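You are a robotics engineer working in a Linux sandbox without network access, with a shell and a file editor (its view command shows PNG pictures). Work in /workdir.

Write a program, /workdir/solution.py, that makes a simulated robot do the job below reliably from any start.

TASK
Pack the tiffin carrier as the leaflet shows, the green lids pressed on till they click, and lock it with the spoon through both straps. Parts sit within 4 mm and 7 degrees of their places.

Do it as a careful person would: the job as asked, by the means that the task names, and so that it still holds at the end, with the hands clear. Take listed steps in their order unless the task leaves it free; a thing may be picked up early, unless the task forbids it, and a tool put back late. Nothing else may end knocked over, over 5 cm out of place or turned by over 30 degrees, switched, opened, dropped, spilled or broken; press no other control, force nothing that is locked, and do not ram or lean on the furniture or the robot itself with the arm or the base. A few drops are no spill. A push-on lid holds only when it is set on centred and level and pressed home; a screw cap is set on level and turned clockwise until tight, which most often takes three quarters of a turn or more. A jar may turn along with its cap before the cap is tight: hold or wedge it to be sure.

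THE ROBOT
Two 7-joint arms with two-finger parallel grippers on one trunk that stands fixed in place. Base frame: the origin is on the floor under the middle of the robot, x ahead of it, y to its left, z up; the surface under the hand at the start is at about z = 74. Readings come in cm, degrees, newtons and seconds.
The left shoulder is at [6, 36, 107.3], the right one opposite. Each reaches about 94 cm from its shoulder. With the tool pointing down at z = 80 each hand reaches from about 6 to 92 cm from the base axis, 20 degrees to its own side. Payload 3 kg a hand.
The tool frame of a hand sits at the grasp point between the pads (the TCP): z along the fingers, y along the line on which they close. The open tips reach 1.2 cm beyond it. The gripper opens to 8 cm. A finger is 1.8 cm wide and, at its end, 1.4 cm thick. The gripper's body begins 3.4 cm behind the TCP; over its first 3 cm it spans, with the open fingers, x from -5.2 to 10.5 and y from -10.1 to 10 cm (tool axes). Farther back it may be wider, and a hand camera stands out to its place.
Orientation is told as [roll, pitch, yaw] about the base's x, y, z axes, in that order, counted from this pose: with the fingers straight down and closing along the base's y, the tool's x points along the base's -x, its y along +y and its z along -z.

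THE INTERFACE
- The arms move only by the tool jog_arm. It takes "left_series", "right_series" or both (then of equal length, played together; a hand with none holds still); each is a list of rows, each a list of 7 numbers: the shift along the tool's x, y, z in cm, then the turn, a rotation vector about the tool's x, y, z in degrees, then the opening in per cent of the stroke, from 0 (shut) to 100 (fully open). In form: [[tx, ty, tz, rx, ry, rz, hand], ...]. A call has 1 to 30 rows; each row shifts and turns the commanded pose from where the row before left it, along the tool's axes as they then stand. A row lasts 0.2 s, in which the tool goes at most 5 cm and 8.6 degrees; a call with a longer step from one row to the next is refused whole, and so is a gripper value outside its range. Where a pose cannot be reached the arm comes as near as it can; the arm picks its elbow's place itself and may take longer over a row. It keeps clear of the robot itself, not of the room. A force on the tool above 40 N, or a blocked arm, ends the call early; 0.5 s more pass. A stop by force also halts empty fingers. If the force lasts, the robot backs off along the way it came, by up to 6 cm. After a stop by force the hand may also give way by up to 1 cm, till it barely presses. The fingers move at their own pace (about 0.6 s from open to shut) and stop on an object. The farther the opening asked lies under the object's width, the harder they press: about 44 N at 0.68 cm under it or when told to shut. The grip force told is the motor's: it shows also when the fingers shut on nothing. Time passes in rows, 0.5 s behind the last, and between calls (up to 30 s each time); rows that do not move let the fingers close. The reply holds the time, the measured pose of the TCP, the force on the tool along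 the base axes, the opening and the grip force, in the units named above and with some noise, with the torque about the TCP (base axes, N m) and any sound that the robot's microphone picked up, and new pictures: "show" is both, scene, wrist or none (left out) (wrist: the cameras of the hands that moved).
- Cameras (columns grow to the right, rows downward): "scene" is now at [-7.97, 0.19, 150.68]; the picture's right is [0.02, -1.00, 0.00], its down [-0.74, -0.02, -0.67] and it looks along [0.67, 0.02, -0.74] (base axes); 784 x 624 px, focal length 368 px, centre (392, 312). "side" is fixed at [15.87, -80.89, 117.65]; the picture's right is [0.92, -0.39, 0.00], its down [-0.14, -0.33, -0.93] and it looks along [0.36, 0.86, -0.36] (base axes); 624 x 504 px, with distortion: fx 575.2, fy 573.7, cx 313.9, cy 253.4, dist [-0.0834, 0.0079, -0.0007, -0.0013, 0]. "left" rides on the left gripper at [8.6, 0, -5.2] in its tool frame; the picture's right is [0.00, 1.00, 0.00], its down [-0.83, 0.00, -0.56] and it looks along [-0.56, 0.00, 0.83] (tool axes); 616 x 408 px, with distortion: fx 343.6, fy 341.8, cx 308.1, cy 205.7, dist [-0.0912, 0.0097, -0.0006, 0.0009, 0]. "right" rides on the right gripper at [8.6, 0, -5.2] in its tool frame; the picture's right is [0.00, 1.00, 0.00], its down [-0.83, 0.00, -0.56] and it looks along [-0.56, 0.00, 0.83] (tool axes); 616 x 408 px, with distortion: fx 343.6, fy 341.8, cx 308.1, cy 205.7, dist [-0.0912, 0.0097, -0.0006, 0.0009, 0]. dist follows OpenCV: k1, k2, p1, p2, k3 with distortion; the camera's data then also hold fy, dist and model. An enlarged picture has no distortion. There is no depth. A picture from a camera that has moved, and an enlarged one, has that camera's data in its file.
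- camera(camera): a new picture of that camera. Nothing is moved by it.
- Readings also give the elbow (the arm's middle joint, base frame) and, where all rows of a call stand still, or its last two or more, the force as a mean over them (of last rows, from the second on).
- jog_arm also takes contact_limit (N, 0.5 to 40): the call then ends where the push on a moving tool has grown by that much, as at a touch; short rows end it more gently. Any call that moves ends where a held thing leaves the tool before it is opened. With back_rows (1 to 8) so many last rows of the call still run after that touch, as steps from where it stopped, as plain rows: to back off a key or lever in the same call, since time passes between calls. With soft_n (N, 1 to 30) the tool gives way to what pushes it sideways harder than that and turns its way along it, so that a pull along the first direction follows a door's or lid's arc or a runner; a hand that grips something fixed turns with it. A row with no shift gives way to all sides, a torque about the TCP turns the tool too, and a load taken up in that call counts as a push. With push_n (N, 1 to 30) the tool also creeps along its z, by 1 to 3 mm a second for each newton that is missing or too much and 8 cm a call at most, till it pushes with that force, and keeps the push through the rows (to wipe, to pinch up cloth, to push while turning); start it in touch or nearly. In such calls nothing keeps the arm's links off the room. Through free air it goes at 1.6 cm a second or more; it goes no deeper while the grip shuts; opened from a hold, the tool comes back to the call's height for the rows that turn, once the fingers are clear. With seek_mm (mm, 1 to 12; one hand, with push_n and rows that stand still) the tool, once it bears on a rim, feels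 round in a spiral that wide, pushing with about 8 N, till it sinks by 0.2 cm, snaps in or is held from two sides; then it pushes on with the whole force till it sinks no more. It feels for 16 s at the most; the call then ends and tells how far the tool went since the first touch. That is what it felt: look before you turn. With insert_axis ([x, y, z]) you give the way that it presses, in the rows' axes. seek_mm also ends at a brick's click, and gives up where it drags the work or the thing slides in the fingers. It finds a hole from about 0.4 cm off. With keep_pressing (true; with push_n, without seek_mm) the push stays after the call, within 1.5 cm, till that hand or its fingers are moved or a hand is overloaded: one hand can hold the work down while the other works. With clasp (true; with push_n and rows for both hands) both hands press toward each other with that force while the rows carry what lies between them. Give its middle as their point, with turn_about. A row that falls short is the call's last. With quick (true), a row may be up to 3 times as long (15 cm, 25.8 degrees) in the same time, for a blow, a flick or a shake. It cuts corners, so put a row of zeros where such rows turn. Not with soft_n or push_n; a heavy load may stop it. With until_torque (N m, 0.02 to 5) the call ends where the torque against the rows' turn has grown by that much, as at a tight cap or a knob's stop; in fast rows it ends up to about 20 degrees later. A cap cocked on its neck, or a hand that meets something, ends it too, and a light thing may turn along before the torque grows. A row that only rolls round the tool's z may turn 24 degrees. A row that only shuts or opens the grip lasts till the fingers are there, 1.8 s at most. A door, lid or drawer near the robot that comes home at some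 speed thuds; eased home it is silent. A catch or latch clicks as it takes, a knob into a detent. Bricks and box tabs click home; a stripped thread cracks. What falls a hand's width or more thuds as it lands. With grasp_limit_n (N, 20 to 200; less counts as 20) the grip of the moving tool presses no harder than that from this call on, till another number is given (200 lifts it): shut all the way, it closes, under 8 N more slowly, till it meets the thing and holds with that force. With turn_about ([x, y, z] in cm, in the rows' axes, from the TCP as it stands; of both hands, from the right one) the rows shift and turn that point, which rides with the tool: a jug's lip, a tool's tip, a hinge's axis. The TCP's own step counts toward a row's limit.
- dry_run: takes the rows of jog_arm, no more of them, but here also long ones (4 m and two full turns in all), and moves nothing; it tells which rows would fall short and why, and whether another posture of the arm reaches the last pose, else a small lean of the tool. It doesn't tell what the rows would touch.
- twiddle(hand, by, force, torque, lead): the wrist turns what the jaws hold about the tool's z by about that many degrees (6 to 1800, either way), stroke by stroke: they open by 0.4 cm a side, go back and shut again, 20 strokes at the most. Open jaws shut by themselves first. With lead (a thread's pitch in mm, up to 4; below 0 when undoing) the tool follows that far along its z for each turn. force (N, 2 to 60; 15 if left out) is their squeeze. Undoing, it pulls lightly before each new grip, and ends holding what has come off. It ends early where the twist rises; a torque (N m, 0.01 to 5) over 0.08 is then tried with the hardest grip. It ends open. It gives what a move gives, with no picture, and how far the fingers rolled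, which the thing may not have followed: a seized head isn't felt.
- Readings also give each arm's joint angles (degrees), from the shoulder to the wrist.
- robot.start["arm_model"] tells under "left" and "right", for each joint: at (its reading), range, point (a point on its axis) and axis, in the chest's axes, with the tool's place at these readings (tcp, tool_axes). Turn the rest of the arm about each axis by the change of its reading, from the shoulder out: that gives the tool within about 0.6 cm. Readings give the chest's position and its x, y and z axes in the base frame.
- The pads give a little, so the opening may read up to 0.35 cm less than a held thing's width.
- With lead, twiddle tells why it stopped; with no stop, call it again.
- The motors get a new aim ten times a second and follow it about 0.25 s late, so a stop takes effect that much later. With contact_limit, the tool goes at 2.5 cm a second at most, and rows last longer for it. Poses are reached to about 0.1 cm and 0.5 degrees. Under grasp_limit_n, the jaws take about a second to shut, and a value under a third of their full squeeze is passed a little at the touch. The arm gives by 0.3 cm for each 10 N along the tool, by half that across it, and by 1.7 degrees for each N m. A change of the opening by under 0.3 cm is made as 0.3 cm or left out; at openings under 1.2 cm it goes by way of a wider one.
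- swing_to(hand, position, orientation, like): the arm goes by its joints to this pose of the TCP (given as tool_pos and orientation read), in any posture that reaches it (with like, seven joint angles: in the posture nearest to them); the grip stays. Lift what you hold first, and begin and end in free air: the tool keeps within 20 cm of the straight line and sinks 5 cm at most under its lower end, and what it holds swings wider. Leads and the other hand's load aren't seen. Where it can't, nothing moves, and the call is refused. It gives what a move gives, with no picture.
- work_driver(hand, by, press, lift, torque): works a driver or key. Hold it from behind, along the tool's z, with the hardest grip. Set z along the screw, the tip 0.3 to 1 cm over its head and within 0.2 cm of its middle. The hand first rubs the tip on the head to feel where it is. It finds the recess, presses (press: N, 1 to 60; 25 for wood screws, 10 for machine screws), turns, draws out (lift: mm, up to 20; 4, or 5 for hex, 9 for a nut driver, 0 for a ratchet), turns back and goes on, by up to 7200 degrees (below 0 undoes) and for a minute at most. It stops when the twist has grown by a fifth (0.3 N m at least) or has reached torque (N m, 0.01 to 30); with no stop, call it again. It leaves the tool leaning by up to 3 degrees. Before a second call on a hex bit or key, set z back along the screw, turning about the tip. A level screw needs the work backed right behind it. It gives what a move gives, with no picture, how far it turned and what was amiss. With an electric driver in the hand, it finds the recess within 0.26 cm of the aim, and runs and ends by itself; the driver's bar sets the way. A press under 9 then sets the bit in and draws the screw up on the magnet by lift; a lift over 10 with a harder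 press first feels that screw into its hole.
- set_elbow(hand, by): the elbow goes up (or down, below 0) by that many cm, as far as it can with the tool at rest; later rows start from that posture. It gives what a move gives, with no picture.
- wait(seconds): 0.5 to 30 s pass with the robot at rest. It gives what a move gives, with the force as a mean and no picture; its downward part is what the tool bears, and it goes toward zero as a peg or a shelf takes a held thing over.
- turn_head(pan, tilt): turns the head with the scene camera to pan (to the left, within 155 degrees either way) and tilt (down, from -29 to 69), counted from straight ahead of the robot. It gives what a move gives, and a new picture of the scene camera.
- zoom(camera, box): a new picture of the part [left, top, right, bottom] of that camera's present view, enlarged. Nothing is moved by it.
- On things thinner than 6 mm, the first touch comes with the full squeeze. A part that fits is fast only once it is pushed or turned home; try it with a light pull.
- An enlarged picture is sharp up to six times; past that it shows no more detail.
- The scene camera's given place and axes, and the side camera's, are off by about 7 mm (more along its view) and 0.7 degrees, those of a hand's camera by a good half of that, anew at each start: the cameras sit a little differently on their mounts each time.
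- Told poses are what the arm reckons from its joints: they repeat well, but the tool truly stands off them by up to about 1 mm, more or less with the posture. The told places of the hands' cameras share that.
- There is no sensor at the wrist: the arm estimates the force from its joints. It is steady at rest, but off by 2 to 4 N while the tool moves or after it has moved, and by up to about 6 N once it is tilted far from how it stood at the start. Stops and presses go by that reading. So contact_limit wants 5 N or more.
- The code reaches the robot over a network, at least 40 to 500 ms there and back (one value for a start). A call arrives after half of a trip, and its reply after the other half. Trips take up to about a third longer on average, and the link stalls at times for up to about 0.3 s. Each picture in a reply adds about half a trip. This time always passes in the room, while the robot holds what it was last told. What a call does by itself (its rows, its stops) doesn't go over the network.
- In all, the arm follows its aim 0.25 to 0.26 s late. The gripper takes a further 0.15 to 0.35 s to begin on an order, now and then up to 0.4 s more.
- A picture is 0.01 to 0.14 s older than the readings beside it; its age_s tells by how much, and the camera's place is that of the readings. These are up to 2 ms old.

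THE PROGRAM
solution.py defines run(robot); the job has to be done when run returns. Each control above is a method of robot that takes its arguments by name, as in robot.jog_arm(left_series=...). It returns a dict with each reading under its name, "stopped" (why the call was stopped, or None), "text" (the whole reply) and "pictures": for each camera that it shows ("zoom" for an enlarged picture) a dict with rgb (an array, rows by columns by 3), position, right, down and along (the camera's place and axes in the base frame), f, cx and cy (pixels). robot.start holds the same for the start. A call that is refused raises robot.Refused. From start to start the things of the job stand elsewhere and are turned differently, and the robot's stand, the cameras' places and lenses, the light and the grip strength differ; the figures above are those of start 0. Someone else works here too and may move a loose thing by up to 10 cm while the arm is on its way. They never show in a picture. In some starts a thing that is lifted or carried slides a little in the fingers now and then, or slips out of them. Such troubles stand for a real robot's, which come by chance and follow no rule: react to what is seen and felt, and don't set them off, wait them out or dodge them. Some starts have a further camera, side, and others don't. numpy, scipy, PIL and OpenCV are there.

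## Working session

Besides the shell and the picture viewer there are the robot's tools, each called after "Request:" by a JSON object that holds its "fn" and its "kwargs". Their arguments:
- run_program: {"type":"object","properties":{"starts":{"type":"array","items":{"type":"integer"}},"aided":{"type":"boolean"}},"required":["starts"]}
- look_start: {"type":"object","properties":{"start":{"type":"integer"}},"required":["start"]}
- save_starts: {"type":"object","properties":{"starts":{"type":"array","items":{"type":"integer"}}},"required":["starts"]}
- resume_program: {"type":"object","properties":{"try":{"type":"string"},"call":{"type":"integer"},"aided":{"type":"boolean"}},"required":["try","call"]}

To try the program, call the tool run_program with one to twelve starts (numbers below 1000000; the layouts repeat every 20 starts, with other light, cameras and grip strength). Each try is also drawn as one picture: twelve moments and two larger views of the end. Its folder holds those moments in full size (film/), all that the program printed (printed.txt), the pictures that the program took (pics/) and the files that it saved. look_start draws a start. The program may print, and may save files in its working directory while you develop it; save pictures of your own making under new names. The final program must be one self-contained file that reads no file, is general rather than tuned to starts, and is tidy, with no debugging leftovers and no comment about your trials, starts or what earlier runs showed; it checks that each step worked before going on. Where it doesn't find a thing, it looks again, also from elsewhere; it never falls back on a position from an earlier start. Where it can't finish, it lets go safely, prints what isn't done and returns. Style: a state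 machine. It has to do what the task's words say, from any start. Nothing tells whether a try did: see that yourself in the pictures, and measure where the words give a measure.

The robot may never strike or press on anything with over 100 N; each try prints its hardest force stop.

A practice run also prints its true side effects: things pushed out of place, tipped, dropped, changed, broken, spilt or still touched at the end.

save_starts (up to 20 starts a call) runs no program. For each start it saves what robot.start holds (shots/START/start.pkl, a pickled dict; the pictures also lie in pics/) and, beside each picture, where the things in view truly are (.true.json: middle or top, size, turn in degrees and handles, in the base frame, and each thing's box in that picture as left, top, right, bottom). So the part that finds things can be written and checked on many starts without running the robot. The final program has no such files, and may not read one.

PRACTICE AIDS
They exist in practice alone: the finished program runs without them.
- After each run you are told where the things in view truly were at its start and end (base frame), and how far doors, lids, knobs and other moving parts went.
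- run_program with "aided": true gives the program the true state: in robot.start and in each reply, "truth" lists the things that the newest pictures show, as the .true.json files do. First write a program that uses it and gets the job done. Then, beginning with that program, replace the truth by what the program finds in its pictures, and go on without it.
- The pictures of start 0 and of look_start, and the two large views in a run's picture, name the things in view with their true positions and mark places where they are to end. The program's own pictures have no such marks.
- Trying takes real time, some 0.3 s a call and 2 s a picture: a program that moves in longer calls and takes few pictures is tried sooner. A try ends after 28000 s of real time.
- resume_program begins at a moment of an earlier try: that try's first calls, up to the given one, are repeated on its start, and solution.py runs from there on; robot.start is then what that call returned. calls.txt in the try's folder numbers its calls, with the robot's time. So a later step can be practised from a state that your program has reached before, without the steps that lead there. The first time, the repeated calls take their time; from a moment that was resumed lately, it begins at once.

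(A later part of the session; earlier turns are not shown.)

View /tmp/show.png

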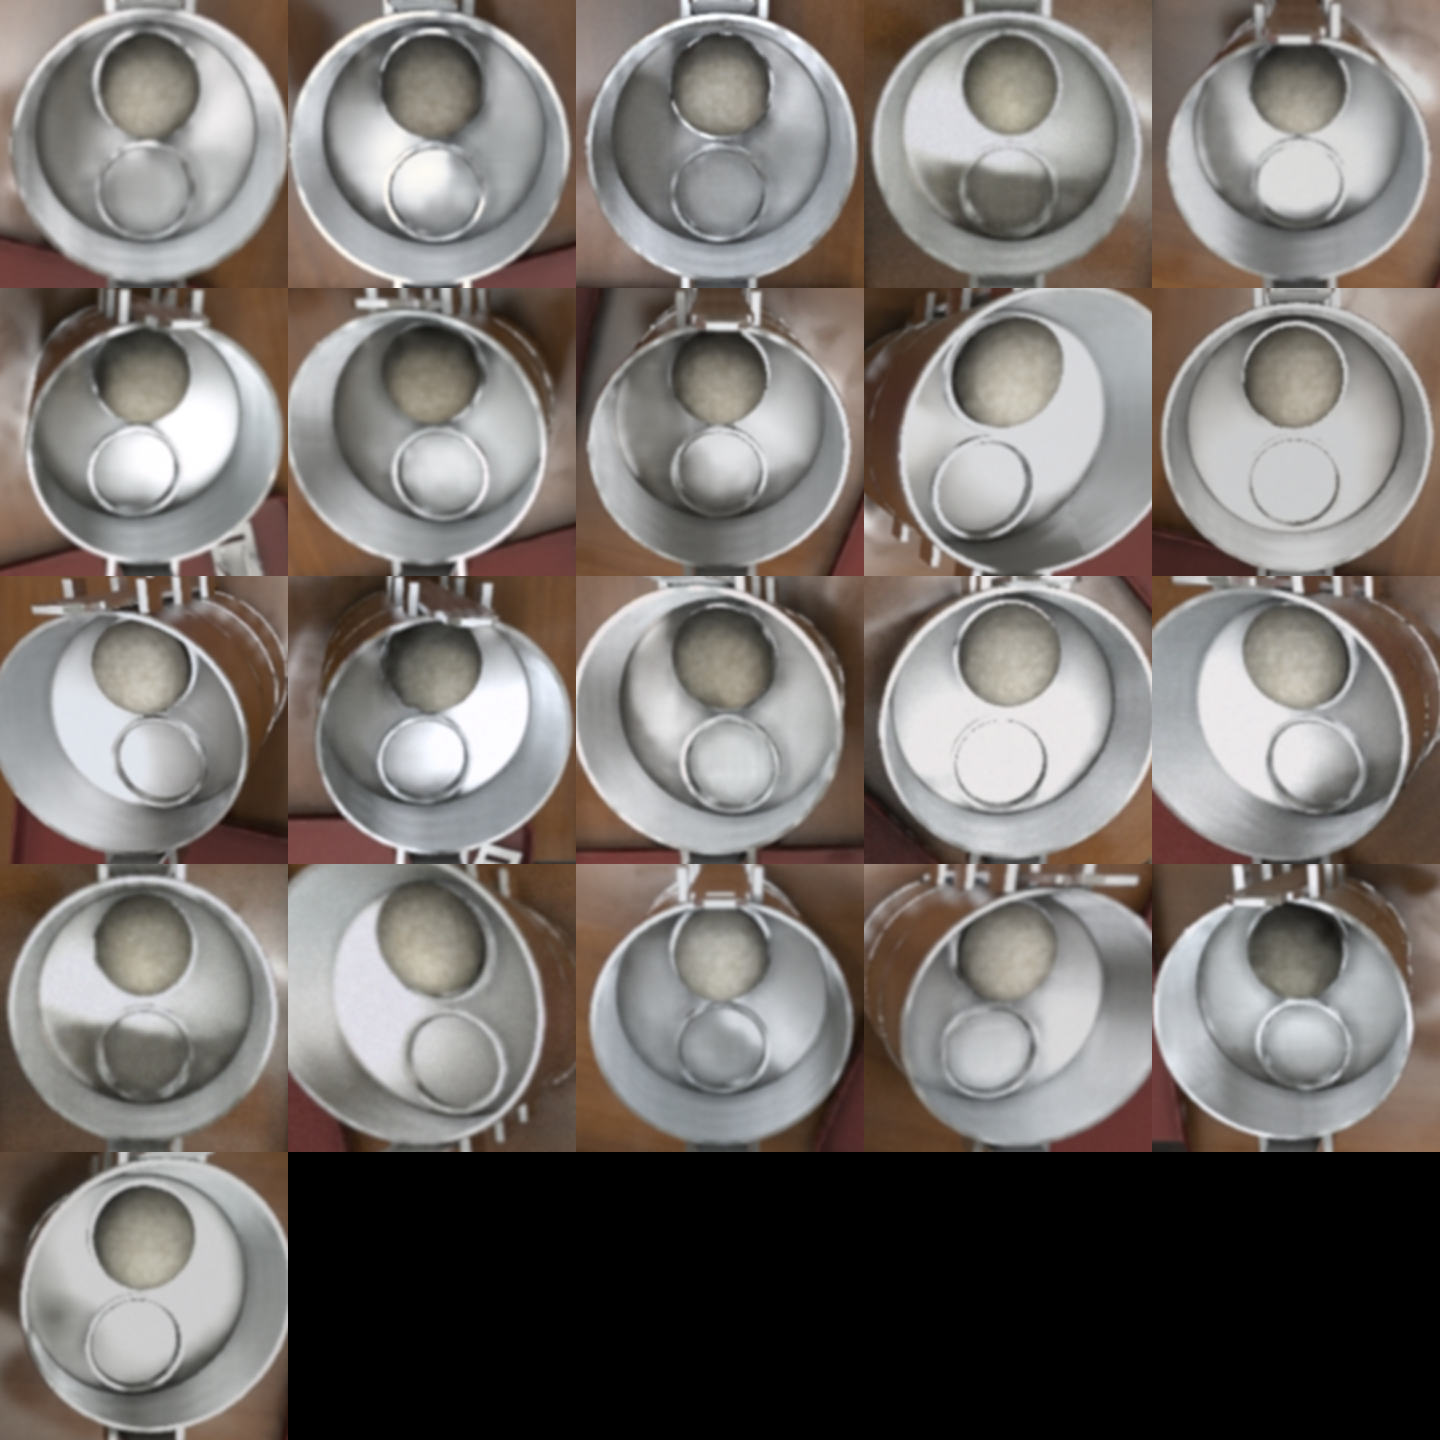

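```bash
cd /workdir && f(){ awk -v a=$2 -v b=$3 '/^#/{n=substr($1,2)+0} n>=a&&n<=b' runs/$1/log.txt | sed 's/ cpu=[0-9]*//; s/stopped in row \([0-9]*\) ([a-z ]*): the force on the tool changed.*\[\] /TOUCH row \1 /' | cut -c1-${4:-150}; }; declare -f f > dev/f.sh; f 023_start5 38 60 | tail -12; echo; f 023_start7 55 85; echo; f 023_start7 575 620; echo; f 023_start9 135 160
```

```text
#44 t=78 SEARCH rice tin
   find p18S handle [0.39,0.37,0.16,0.16]
   find p21r handle [60.9,-34.1] err[0.07,-0.18,-0.0] yaw-0.0 [0.76,0.55,0.34,0.32]
#51 t=96 CHOOSE rice tin
   plan left take 0.0 put 0.0 [42.1,4.1,74.4] yaw -90 place [0.0,0.0,0.4] 0
#53 t=100 APPROACH rice tin
   loc p22l rice tin L0.88 q0.88 n270 d [0.1,-0.1,0.0] -0.3 err[-0.01,-0.09,0.0] yaw-0.3 
   loc p22l carrier L0.67 q0.67 n360 d [-0.09,-0.26,-0.0] -0.3 err[-0.14,-0.06,0.0] yaw-0.5 
   loc p23l rice tin L0.84 q0.84 n496 d [-0.0,-0.01,0.01] 0.0 err[-0.02,-0.08,0.02] yaw-0.2 
#59 t=110 GRASP rice tin
   feel 0.06 miss 0.08 F [-0.1, 1.1, 0.9]
   grip 0.0 0.35 29.2 F [-0.4, 1.3, 1.0]

#57 t=127 LIFT rice tin
#58 t=130 CARRY rice tin
   free ['p19l'] rice tin L0.48 d [-0.46,-0.2,0.13] [-1.1,1.9,0.7] err[0.53,0.06,0.15] yaw2.7 TILT1
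   loc p19l carrier L0.58 q0.58 n525 d [0.02,-0.07,0.02] 0.2 err[-0.02,0.02,0.01] yaw-0.2 
#61 t=136 ALIGN rice tin
   free ['p20l'] rice tin L0.51 d [-0.03,0.03,-0.02] [-0.2,0.3,0.3] err[0.45,0.0,0.36] yaw2.3 TILT2
   loc p20l carrier L0.69 q0.69 n353 d [-0.15,0.06,-0.02] -0.8 err[-0.16,0.1,-0.01] yaw-1.0 
     #67 SLIDE rice tin align [0.0,0.0,0.1,3.0,0.2] w 0.35 z 98
#69 t=147 LOWER rice tin
   feel -0.00 miss 0.13 F [0.9, -1.5, -5.7]
     #71 jog_arm TOUCH row 2 F [-0.1, -0.2, -4.4] [64.74, 0.88, 96.48]
   feel 17.55 miss 17.55 F [-0.1, -0.2, -4.4]
#71 t=151 UNJAM rice tin
#72 t=153 ALIGN rice tin
   free ['p21l'] rice tin L0.66 d [0.74,0.16,0.01] [1.8,-4.0,-2.0] err[-0.21,-0.08,0.64] yaw0.9 TILT4
   loc p21l carrier L0.67 q0.67 n417 d [-0.1,0.16,0.0] 2.1 err[-0.14,0.06,-0.0] yaw-0.9 
   free ['p22l'] rice tin L0.68 d [0.07,0.01,0.03] [0.3,-0.5,-0.1] err[-0.09,0.02,0.19] yaw0.9 TILT1
   loc p22l carrier L0.70 q0.70 n343 d [-0.01,0.02,-0.0] -0.3 err[-0.14,0.08,-0.01] yaw-1.2 
#81 t=164 LOWER rice tin
   feel 0.01 miss 0.13 F [1.2, -0.4, -5.7]
     #85 SLIDE rice tin lower [-0.1,0.0,-0.0,-3.0,0.3] w 0.35 z 79
   feel 0.13 miss 0.14 F [1.1, -0.6, -1.3]
#85 t=178 RELEASE rice tin
   grip 1.6 1.55 0.0 F [-0.1, -1.0, -2.7]

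#578 t=1120 LIFT handle
#579 t=1123 CARRY handle
   free ['p120r'] handle L0.63 d [-0.05,-0.0,-0.03] [-0.6,-1.0,0.2] err[0.08,-0.13,-0.01] yaw-0.2 TILT1
   loc p120r carrier L0.44 q0.44 n575 d [-0.28,-0.1,-0.01] 1.1 err[-0.35,-0.28,-0.02] yaw-0.0 
#582 t=1129 ALIGN handle
   free ['p121r'] handle L0.46 d [0.02,-0.08,0.07] [-0.5,-0.2,-0.8] err[0.03,-0.11,0.16] yaw-0.8 TILT2
   loc p121r carrier L0.51 q0.51 n384 d [0.17,0.17,-0.04] 0.3 err[-0.16,-0.13,-0.06] yaw0.3 
#590 t=1142 LOWER handle
     #591 jog_arm TOUCH row 7 F [0.0, 0.3, 0.9] [64.17, -4.26, 97.89]
     #592 jog_arm TOUCH row 4 F [0.1, -0.8, -0.1] [64.18, -4.21, 97.9]
   feel 0.79 miss 0.80 F [0.1, -0.8, -0.1]
#592 t=1146 UNJAM handle
#593 t=1148 ALIGN handle
   free ['p122r'] handle L0.45 d [0.09,-0.06,-0.1] [-0.6,-0.6,0.3] err[0.13,-0.16,-0.12] yaw-1.2
   loc p122r carrier L0.51 q0.51 n421 d [-0.03,-0.01,-0.0] -0.4 err[-0.19,-0.14,-0.06] yaw-0.1 
#600 t=1157 LOWER handle
     #601 jog_arm TOUCH row 7 F [-1.4, -1.0, 1.0] [64.16, -4.29, 97.9]
     #602 jog_arm TOUCH row 4 F [-2.0, -1.9, 1.3] [64.17, -4.3, 97.93]
   feel 0.73 miss 0.73 F [-2.0, -1.9, 1.3]
#602 t=1161 UNJAM handle
#603 t=1162 ALIGN handle
   free ['p123r'] handle L0.47 d [0.04,-0.02,0.13] [-0.1,-1.3,-0.1] err[0.08,-0.12,0.04] yaw-1.1 TILT1
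   loc p123r carrier L0.51 q0.51 n398 d [0.01,0.0,0.0] 0.1 err[-0.18,-0.14,-0.06] yaw-1.0 
#610 t=1172 LOWER handle
   feel -0.07 miss 0.09 F [0.8, -0.6, -0.9]
   feel 0.20 miss 0.21 F [1.4, -0.1, 3.3]
#612 t=1177 RELEASE handle
   grip 3.0 3.0 0.1 F [0.7, 0.1, 1.6]
#615 t=1183 INSPECT handle
   loc p124r carrier L0.50 q0.50 n398 d [-0.05,-0.02,0.03] 1.8 err[-0.24,-0.15,-0.04] yaw0.9 
   loc p125r carrier L0.48 q0.48 n509 d [-0.09,0.05,0.03] -1.6 err[-0.32,-0.1,-0.01] yaw-0.7 
   free ['p124r', 'p125r'] handle L0.53 d [0.26,0.03,-0.16] [0.1,-0.1,0.9] err[0.03,-0.11,-0.22] yaw0.1
#620 t=1190 CHOOSE spoon
   plan right take 1.6 put 0.1 [46.8,-36.3,75.3] yaw 85 place [-9.7,0.0,16.78] 0
#620 t=1190 APPROACH spoon
   loc p126r spoon L0.85 q0.85 n225 d [0.12,0.04,0.0] 0.2 err[-0.16,0.15,0.0] yaw-0.5 
   loc p127r spoon L0.87 q0.87 n398 d [0.05,-0.07,-0.0] 0.1 err[-0.09,0.2,0.0] yaw-0.5 

#143 t=261 LOWER empty tin
   feel -0.01 miss 0.03 F [-0.4, -0.3, -1.6]
     #145 SLIDE empty tin lower [-0.1,-0.0,0.4,1.0,1.0] w 0.26 z 85
     #146 jog_arm TOUCH row 6 F [0.1, 0.7, -0.4] [63.38, 3.6, 84.52]
     #147 jog_arm TOUCH row 4 F [-0.2, 0.3, -0.1] [63.39, 3.61, 84.51]
   feel 0.49 miss 0.49 F [-0.2, 0.3, -0.1]
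#147 t=273 UNJAM empty tin
#148 t=279 ALIGN empty tin
   free ['p34l'] empty tin L0.73 d [0.11,-0.03,-0.45] [-0.3,-0.7,1.3] err[-0.2,0.03,0.02] yaw-0.0 TILT1
   loc p34l carrier L0.68 q0.68 n476 d [-0.01,-0.02,-0.0] 0.2 err[-0.14,-0.01,-0.0] yaw-0.0 
   free ['p35l'] empty tin L0.73 d [-0.06,-0.02,-0.02] [-0.0,0.0,0.0] err[-0.08,0.0,-0.02] yaw0.0
   loc p35l carrier L0.69 q0.69 n464 d [0.01,0.02,-0.0] -0.1 err[-0.13,0.02,-0.0] yaw-0.1 
#154 t=284 LOWER empty tin
   feel -0.06 miss 0.06 F [-0.2, -1.1, -1.6]
   feel 0.06 miss 0.07 F [0.5, 0.5, -1.3]
#157 t=295 RELEASE empty tin
   grip 1.6 1.57 0.1 F [0.5, 0.6, -1.2]
#160 t=302 INSPECT empty tin
   loc p36l carrier L0.60 q0.60 n462 d [0.01,-0.06,-0.0] 0.1 err[-0.11,-0.04,-0.01] yaw0.0 
   loc p37l carrier L0.50 q0.50 n507 d [0.05,0.19,0.01] 0.9 err[-0.07,0.15,-0.0] yaw0.9 
   free ['p36l', 'p37l'] empty tin L0.73 d [-0.05,-0.14,-0.02] [-0.3,0.2,-1.6] err[-0.14,-0.0,-0.03] yaw-0.1
```

```bash
cd /workdir && ls && ls dev && wc -l src/* && cat src/p0_base.py src/p1_shapes.py
```

```text
__pycache__
dev
pics
runs
shots
solution.py
src
start0
view
__pycache__
build.sh
collect1.py
ed.py
ex.py
exp2.py
exp3.py
f.sh
geo.py
lib.py
mont.py
search1.py
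search2.py
search3.py
search4.py
search5.py
search6.py
show.py
t1.py
t2.py
t3.py
t4.py
t5.py
t6.py
t7.py
t8.py
vis.py
wrap.py
   94 src/p0_base.py
  313 src/p1_shapes.py
  332 src/p2_vision.py
  266 src/p3_arm.py
  128 src/p4_world.py
  204 src/p5_plan.py
  528 src/p6_job.py
 1865 total
"""Packs the tiffin carrier in the leaflet's order and locks it with the spoon.

Lengths are in cm and angles in degrees. A pose is a 4x4 matrix. A thing's own
frame has its origin under its middle, z up and x along its straps, ears or shaft.
"""
import collections
import itertools
from typing import NamedTuple

import cv2
import numpy as np
from scipy.spatial import ConvexHull, cKDTree
from scipy.spatial.transform import Rotation

TABLE = 74.0
TRAY_FLOOR = TABLE + 0.4
CRUISE = TABLE + 29.0


# ---------------------------------------------------------------- geometry

def shift(x=0.0, y=0.0, z=0.0):
    pose = np.eye(4)
    pose[:3, 3] = x, y, z
    return pose


def turn(x=0.0, y=0.0, z=0.0):
    """The pose of a rotation vector."""
    pose = np.eye(4)
    pose[:3, :3] = cv2.Rodrigues(np.radians([x, y, z]).astype(float))[0]
    return pose


def turn_of(pose):
    return Rotation.from_matrix(pose[:3, :3]).as_rotvec(degrees=True)


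def inverse(pose):
    return np.linalg.inv(pose)


def apply(pose, points):
    return np.asarray(points, float) @ pose[:3, :3].T + pose[:3, 3]


def unit(vectors):
    return vectors / (np.linalg.norm(vectors, axis=-1, keepdims=True) + 1e-12)


def wrap(angle):
    return (angle + 180.0) % 360.0 - 180.0


def yaw_of(pose):
    """The part of a pose's rotation that is about the vertical."""
    return np.degrees(np.arctan2(pose[1, 0] - pose[0, 1], pose[0, 0] + pose[1, 1]))


def tilt_of(pose):
    return np.degrees(np.arccos(np.clip(pose[2, 2], -1.0, 1.0)))


def upright(position, yaw=0.0):
    return shift(*position) @ turn(z=yaw)


def gap(a, b):
    """The horizontal distance between two poses."""
    return float(np.linalg.norm(a[:2, 3] - b[:2, 3]))


DOWN = np.diag([-1.0, 1.0, -1.0, 1.0])


def hand_pose(position, yaw=0.0, lean=0.0):
    """Fingers down and camera facing yaw; lean raises the camera's side."""
    return upright(position, yaw) @ turn(y=lean) @ DOWN


LENS = np.array([[0.0, -0.8275, -0.5615, 8.6], [1.0, 0.0, 0.0, 0.0],
                 [0.0, -0.5615, 0.8275, -5.2], [0.0, 0.0, 0.0, 1.0]])


def look_pose(target, distance, heading, slope):
    """The hand pose whose camera faces heading and looks down on target by slope."""
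    pose = hand_pose((0, 0, 0), heading, slope - 55.84)
    pose[:3, 3] = np.asarray(target) - apply(pose @ LENS, (0, 0, distance))
    return pose


def raised(pose, z):
    """The pose at another height."""
    return shift(z=z - pose[2, 3]) @ pose


# ---------------------------------------------------------------- the parts' shapes

def circle(radius, z, x=0.0, count=48):
    angles = (np.arange(count) + 0.5) * 2 * np.pi / count
    return np.c_[x + radius * np.cos(angles), radius * np.sin(angles), np.full(count, z)]


def barrel(*profile):
    """The corners of a solid of revolution, from (radius, z) pairs."""
    return np.vstack([circle(radius, z) for radius, z in profile])


def box(xs, ys, zs):
    return np.array(list(itertools.product(xs, ys, zs)), float)


def oblong(xs, ys, z):
    return np.array([(xs[i], ys[j], z) for i, j in ((0, 0), (1, 0), (1, 1), (0, 1))], float)


def both_ends(*point_sets):
    return [np.array(points) * (s, s, 1) for points in point_sets for s in (1, -1)]


def along(loop, step):
    """Evenly spread points on a closed loop of corners, and the loop's direction at each."""
    loop = np.asarray(loop, float)
    sides = np.roll(loop, -1, axis=0) - loop
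    lengths = np.linalg.norm(sides, axis=1)
    ends = np.cumsum(lengths)
    count = max(int(ends[-1] / step), 8)
    marks = (np.arange(count) + 0.5) * ends[-1] / count
    side = np.searchsorted(ends, marks)
    left = ((ends[side] - marks) / lengths[side])[:, None]
    return loop[side] + (1 - left) * sides[side], unit(sides[side])


def planes(corners):
    return np.unique(ConvexHull(corners).equations.round(5), axis=0)


def fence(loop):
    """Points on the wall that hangs down from a level loop."""
    top = along(loop, 0.35)[0]
    return np.vstack([top - (0, 0, drop) for drop in np.arange(0.0, top[0, 2], 0.7)])


def pillar(corners):
    """Points on the upright prism around a convex solid."""
    loop = corners[ConvexHull(corners[:, :2]).vertices]
    loop[:, 2] = corners[:, 2].max()
    middle = loop.mean(axis=0)
    tops = [along(middle + part * (loop - middle), 0.9)[0] for part in (0.25, 0.5, 0.75)]
    return np.vstack([fence(loop), *tops])


def disc(colour, radius, z):
    inside = np.vstack([circle(0.75 * radius, z, count=12), circle(0.45 * radius, z, count=6)])
    return colour, inside, circle(radius + 1.0, z, count=16)


class Shape:
    """What a part looks like and the room that it takes.

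    loops: sharp edges. outlined: convex solids whose silhouette shows. solids: other convex
    solids. tube: (radius, height) of an open wall. blob: a colour, points that have it and
    points around that don't. spots: further (colour, points) pairs.
    period: the turn after which it looks the same, 0 if it is round.
    """

    def __init__(self, loops=(), outlined=(), solids=(), tube=None, blob=None, spots=(), period=0,
                 room=None):
        self.loops, self.outlined, self.tube = loops, outlined, tube
        self.blob, self.spots, self.period = blob, spots, period
        self.colours = [blob[:2], *spots] if blob else []
        solids = [*outlined, *solids]
        self.hulls = [planes(corners) for corners in solids]
        if room is None:
            room = [pillar(corners) for corners in solids]
            if tube:
                room += [fence(circle(tube[0] - wall, tube[1])) for wall in (0.0, 0.22)]
        self.take_room(room)

    def take_room(self, clouds):
        self.room = np.vstack(clouds)
        self.middle = (self.room.min(axis=0) + self.room.max(axis=0)) / 2
        self.radius = np.linalg.norm(self.room - self.middle, axis=1).max()

    def edges(self, eye, step):
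        """Points and directions of the edges as seen from eye, all in the part's frame."""
        loops = list(self.loops)
        for corners in self.outlined:
            ahead = unit(corners.mean(axis=0) - eye)
            across = np.linalg.svd(ahead[None])[2][1:]
            flat = (corners - eye) @ across.T / ((corners - eye) @ ahead)[:, None]
            loops.append(corners[cv2.convexHull(np.float32(flat), returnPoints=False)[:, 0]])
        points, directions = zip(*(along(loop, step) for loop in loops))
        return np.vstack(points), np.vstack(directions)

    def hides(self, points, eye):
        """Which of the points it hides from eye, all in the part's frame."""
        rays = unit(eye - points)
        starts = points + 0.2 * rays
        hidden = np.zeros(len(points), bool)
        ahead = np.maximum(((self.middle - starts) * rays).sum(axis=1), 0.0)[:, None]
        near = np.linalg.norm(starts + ahead * rays - self.middle, axis=1) < self.radius
        if not near.any():
            return hidden
        starts, rays = starts[near], rays[near]
        for hull in self.hulls:
            outside = starts @ hull[:, :3].T + hull[:, 3] + 0.02
            rate = rays @ hull[:, :3].T + 1e-9
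            enter = np.where(rate < 0, -outside / rate, 0.0).max(axis=1)
            leave = np.where(rate > 0, -outside / rate, 1e9).min(axis=1)
            hidden[near] |= leave > np.maximum(enter, 0.0)
        if self.tube:
            a = (rays[:, :2] ** 2).sum(axis=1) + 1e-9
            b = (starts[:, :2] * rays[:, :2]).sum(axis=1)
            root = b * b - a * ((starts[:, :2] ** 2).sum(axis=1) - (self.tube[0] - 0.1) ** 2)
            for sign in (-1, 1):
                way = (-b + sign * np.sqrt(np.abs(root))) / a
                z = starts[:, 2] + way * rays[:, 2]
                hidden[near] |= (root > 0) & (way > 0) & (z > 0) & (z < self.tube[1] + 0.05)
        return hidden


STRAP = 5.85
SHOULDER = 16.8
STRAP_TOP = 18.7
HOLE = (17.1, 17.73)
SEAT = 2.55
BAR = 4.95


def frame_shape():
    thick = (STRAP - 0.15, STRAP + 0.15)
    strap = np.vstack([box(thick, (-1.175, 1.175), (1.0, 16.55)),
                       box(thick, (-1.05, 1.05), (SHOULDER,))])
    tongue = np.vstack([box(thick, (-0.875, 0.875), (SHOULDER, 18.05)),
                        box((STRAP - 0.1, STRAP + 0.1), (-0.5, 0.5), (STRAP_TOP,))])
    holes = [oblong((-0.53, 0.53), HOLE, x)[:, (2, 0, 1)] for x in thick]
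    tip = oblong((STRAP - 0.1, STRAP + 0.1), (-0.5, 0.5), STRAP_TOP)
    return Shape(loops=[circle(5.55, 0.95), *both_ends(tip, *holes)],
                 outlined=both_ends(strap, tongue), tube=(5.55, 0.9), period=180,
                 blob=disc("steel", 5.55, 0.9),
                 room=[fence(circle(5.55, 0.95)),
                       *map(fence, both_ends(tip, oblong(thick, (-0.875, 0.875), 18.05),
                                             oblong(thick, (-1.175, 1.175), SHOULDER)))])


def tin_shape(filling):
    tops = [oblong((5.35, 6.67), ys, 4.6) for ys in ((1.31, 1.66), (-1.66, -1.31))]
    ears = [np.vstack([top, top - (0, 0, 2.0)]) for top in tops]
    loops = [circle(5.5, 5.2), circle(5.3, 5.2), *both_ends(*tops)]
    if filling == "steel":
        loops += both_ends(circle(2.22, 1.1, SEAT), circle(2.46, 1.1, SEAT))
    return Shape(loops=loops, solids=[*both_ends(*ears), barrel((5.3, 0.0), (5.3, 0.55))],
                 tube=(5.5, 5.2), period=180, blob=disc(filling, 5.5, 5.2))


def handle_shape():
    bar = barrel((0.5, -4.0), (0.76, -3.75), (0.76, 3.75), (0.5, 4.0))[:, (2, 0, 1)] + (0, 0, BAR)
    return Shape(loops=[oblong((-6.9, 6.9), (-1.6, 1.6), 0.3),
                        *both_ends(oblong((STRAP - 0.25, STRAP + 0.25), (-0.97, 0.97), 0.3))],
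                 outlined=[bar], solids=[box((-6.9, 6.9), (-1.6, 1.6), (0.0, 0.3))], period=180,
                 blob=("black", circle(0.3, BAR, count=6), circle(2.0, BAR, count=16)),
                 spots=[("black", box((-3, -1.5, 1.5, 3), (0,), (BAR,)))])


SPOON_TIP = np.array([17.3, 0.0, 0.6])


def spoon_shape():
    """Its origin is under the bowl, and its x points to the tip."""
    side = np.array([(2.15, 0.4, 0.72), (SPOON_TIP[0] - 0.8, 0.4, 0.72), (SPOON_TIP[0], 0.2, 0.72)])
    shaft = np.vstack([side, side[::-1] * (1, -1, 1)])
    bowl = barrel((1.0, 0.73), (0.7, 0.3), (0.25, 0.0)) * (2.18, 1.57, 1)
    return Shape(loops=[shaft], outlined=[bowl, np.vstack([shaft, shaft - (0, 0, 0.25)])],
                 period=360, blob=disc("steel", 1.9, 0.7),
                 spots=[("steel", box((4, 7, 10, 13, 16), (0,), (0.7,)))])


def tray_shape(length):
    def rim(inset, z):
        corner = circle(1.8 - inset, z, count=24)
        return corner + np.sign(corner) * (length / 2 - 1.8, 14.2, 0)

    return Shape(outlined=[np.vstack([rim(0.0, 1.4), rim(0.0, 1.0), rim(0.5, 0.0)])], period=180,
                 blob=("red", along(rim(1.2, 0.6), 3.0)[0], along(rim(-1.5, 0.6), 3.0)[0]),
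                 room=[fence(rim(0.0, 1.4)), fence(rim(0.6, 1.4))])


def leaflet_shape():
    front = np.array([(-21, -9.65, 0), (21, -9.65, 0), (21, 4.4, 26.5), (-21, 4.4, 26.5)], float)
    levels = [oblong((-21, 21), (14.05 * part - 9.65, 9.65), 26.5 * part)
              for part in np.linspace(0, 1, 24)]
    marks = np.linspace(-19.5, 19.5, 14)
    return Shape(loops=[front], solids=[np.vstack([front, front[:2] * (1, -1, 1)])], period=360,
                 blob=("paper", box(marks, (-8.8,), (1.6,)),
                       np.vstack([box(marks, (-12,), (0,)), box((-23, 23), (-9, -8, -7), (2,))])),
                 room=[along(level, 1.0)[0] for level in levels])


SHAPES = {
    "leaflet": leaflet_shape(),
    "tin tray": tray_shape(33.0),
    "lunch tray": tray_shape(31.0),
    "frame": frame_shape(),
    "rice tin": tin_shape("yellow"),
    "empty tin": tin_shape("steel"),
    "inner plate": Shape(loops=[circle(4.95, 0.3)],
                         solids=[barrel((4.95, 0), (4.95, 0.3)), barrel((0.83, 0.3), (0.83, 1.6))],
                         blob=disc("steel", 4.95, 0.3), spots=[("steel", circle(0.3, 1.2, count=4))]),
    "tiffin lid": Shape(loops=[circle(5.55, 0.85)],
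                        outlined=[barrel((1.14, 1.1), (1.14, 2.4), (1.0, 2.55))],
                        solids=[barrel((5.55, 0), (5.55, 0.85))],
                        blob=disc("steel", 5.55, 0.9), spots=[("black", circle(0.5, 1.8, count=4))]),
    "chutney pot": Shape(loops=[circle(1.95, 2.6), circle(1.79, 2.6)],
                         solids=[barrel((1.96, 0), (1.96, 2.6))],
                         blob=disc("lime", 1.9, 2.6)),
    "green lid": Shape(outlined=[barrel((2.29, 0), (2.29, 1.1))],
                       blob=disc("green", 2.3, 0.8)),
    "idli": Shape(outlined=[barrel((1.2, 0), (1.92, 0.4), (2.25, 1.15), (1.9, 1.8), (1.0, 2.2))],
                  blob=disc("white", 2.25, 1.4)),
    "handle": handle_shape(),
    "spoon": spoon_shape(),
}
TRAYS = ("lunch tray", "tin tray")
FIXTURES = ("leaflet", *TRAYS)


class Thing:
    def __init__(self, name, pose, shape=None):
        self.name, self.pose = name, pose
        self.shape = shape or SHAPES[name]

    def at(self, pose):
        return Thing(self.name, pose, self.shape)

    @property
    def room(self):
        return apply(self.pose, self.shape.room)

    def hides(self, points, eye):
        back = inverse(self.pose)
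        return self.shape.hides(apply(back, points), apply(back, eye))


class Stack(Shape):
    """The frame and what is packed in it, as one shape; the parts' poses are in its frame."""

    def __init__(self, parts):
        self.parts, self.period = parts, 180
        self.blob, self.spots, self.colours = parts[0].shape.blob, (), ()
        self.take_room([part.room for part in parts])

    def edges(self, eye, step):
        points, directions = [], []
        for part in self.parts:
            own = part.shape.edges(apply(inverse(part.pose), eye), step)
            points.append(apply(part.pose, own[0]))
            directions.append(own[1] @ part.pose[:3, :3].T)
        return np.vstack(points), np.vstack(directions)

    def hides(self, points, eye):
        return np.any([part.hides(points, eye) for part in self.parts], axis=0)


# ---------------------------------------------------------------- the hand's shape

def prism(*levels):
    """A convex solid in the tool's frame, from (distance behind the TCP, xs, ys) levels."""
    return np.vstack([box(xs, ys, (-back,)) for back, xs, ys in levels])


def slab(outline, half_width):
    return np.vstack([box((x,), (-half_width, half_width), (-back,)) for x, back in outline])


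def solid_shape(solids):
    return Shape(solids=solids, room=solids)


PALM = solid_shape([
    prism((3.4, (-2.0, 2.0), (-10.3, 10.2)), (8.5, (-3.16, 3.16), (-10.4, 10.2)),
          (12.6, (-3.16, 3.16), (-10.4, 10.2))),
    box((-5.25, -2.8), (-1.75, 1.75), (-4.4, -8.2)),
    slab([(8.0, 6.83), (8.4, 7.77), (3.2, 9.77), (2.8, 8.83)], 0.5),
    slab([(11.1, 6.8), (9.3, 8.15), (7.55, 6.2), (9.4, 4.8)], 1.35),
    np.vstack([circle(4.5, -10.9, count=16), circle(4.5, -26.0, count=16)]),
    box((-4.3, 4.3), (-10.0, 0.0), (-10.9, -15.5))])
FINGER = solid_shape([
    box((-0.9, 0.9), (0.0, 1.4), (1.2, -0.6)),
    prism((0.6, (-0.9, 0.9), (0.8, 1.4)), (2.3, (-1.05, 1.05), (1.2, 2.56)),
          (3.4, (-1.05, 1.05), (1.2, 2.58)))])


def fingers(hand, width):
    return [Thing("finger", hand @ turn(z=side) @ shift(y=width / 2), FINGER) for side in (0, 180)]


def clearance(hand, width, points, enough=3.0):
    """How far the hand stays from the points."""
    points = points[np.linalg.norm(points - apply(hand, (0, 0, -8)), axis=1) < 17 + enough]
    least = enough
    for part in (Thing("palm", hand, PALM), *fingers(hand, width)):
        local = apply(inverse(part.pose), points)
        local = local[np.linalg.norm(local - part.shape.middle, axis=1) < part.shape.radius + enough]
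        for hull in part.shape.hulls:
            least = (local @ hull[:, :3].T + hull[:, 3]).max(axis=1).min(initial=least)
    return least
```

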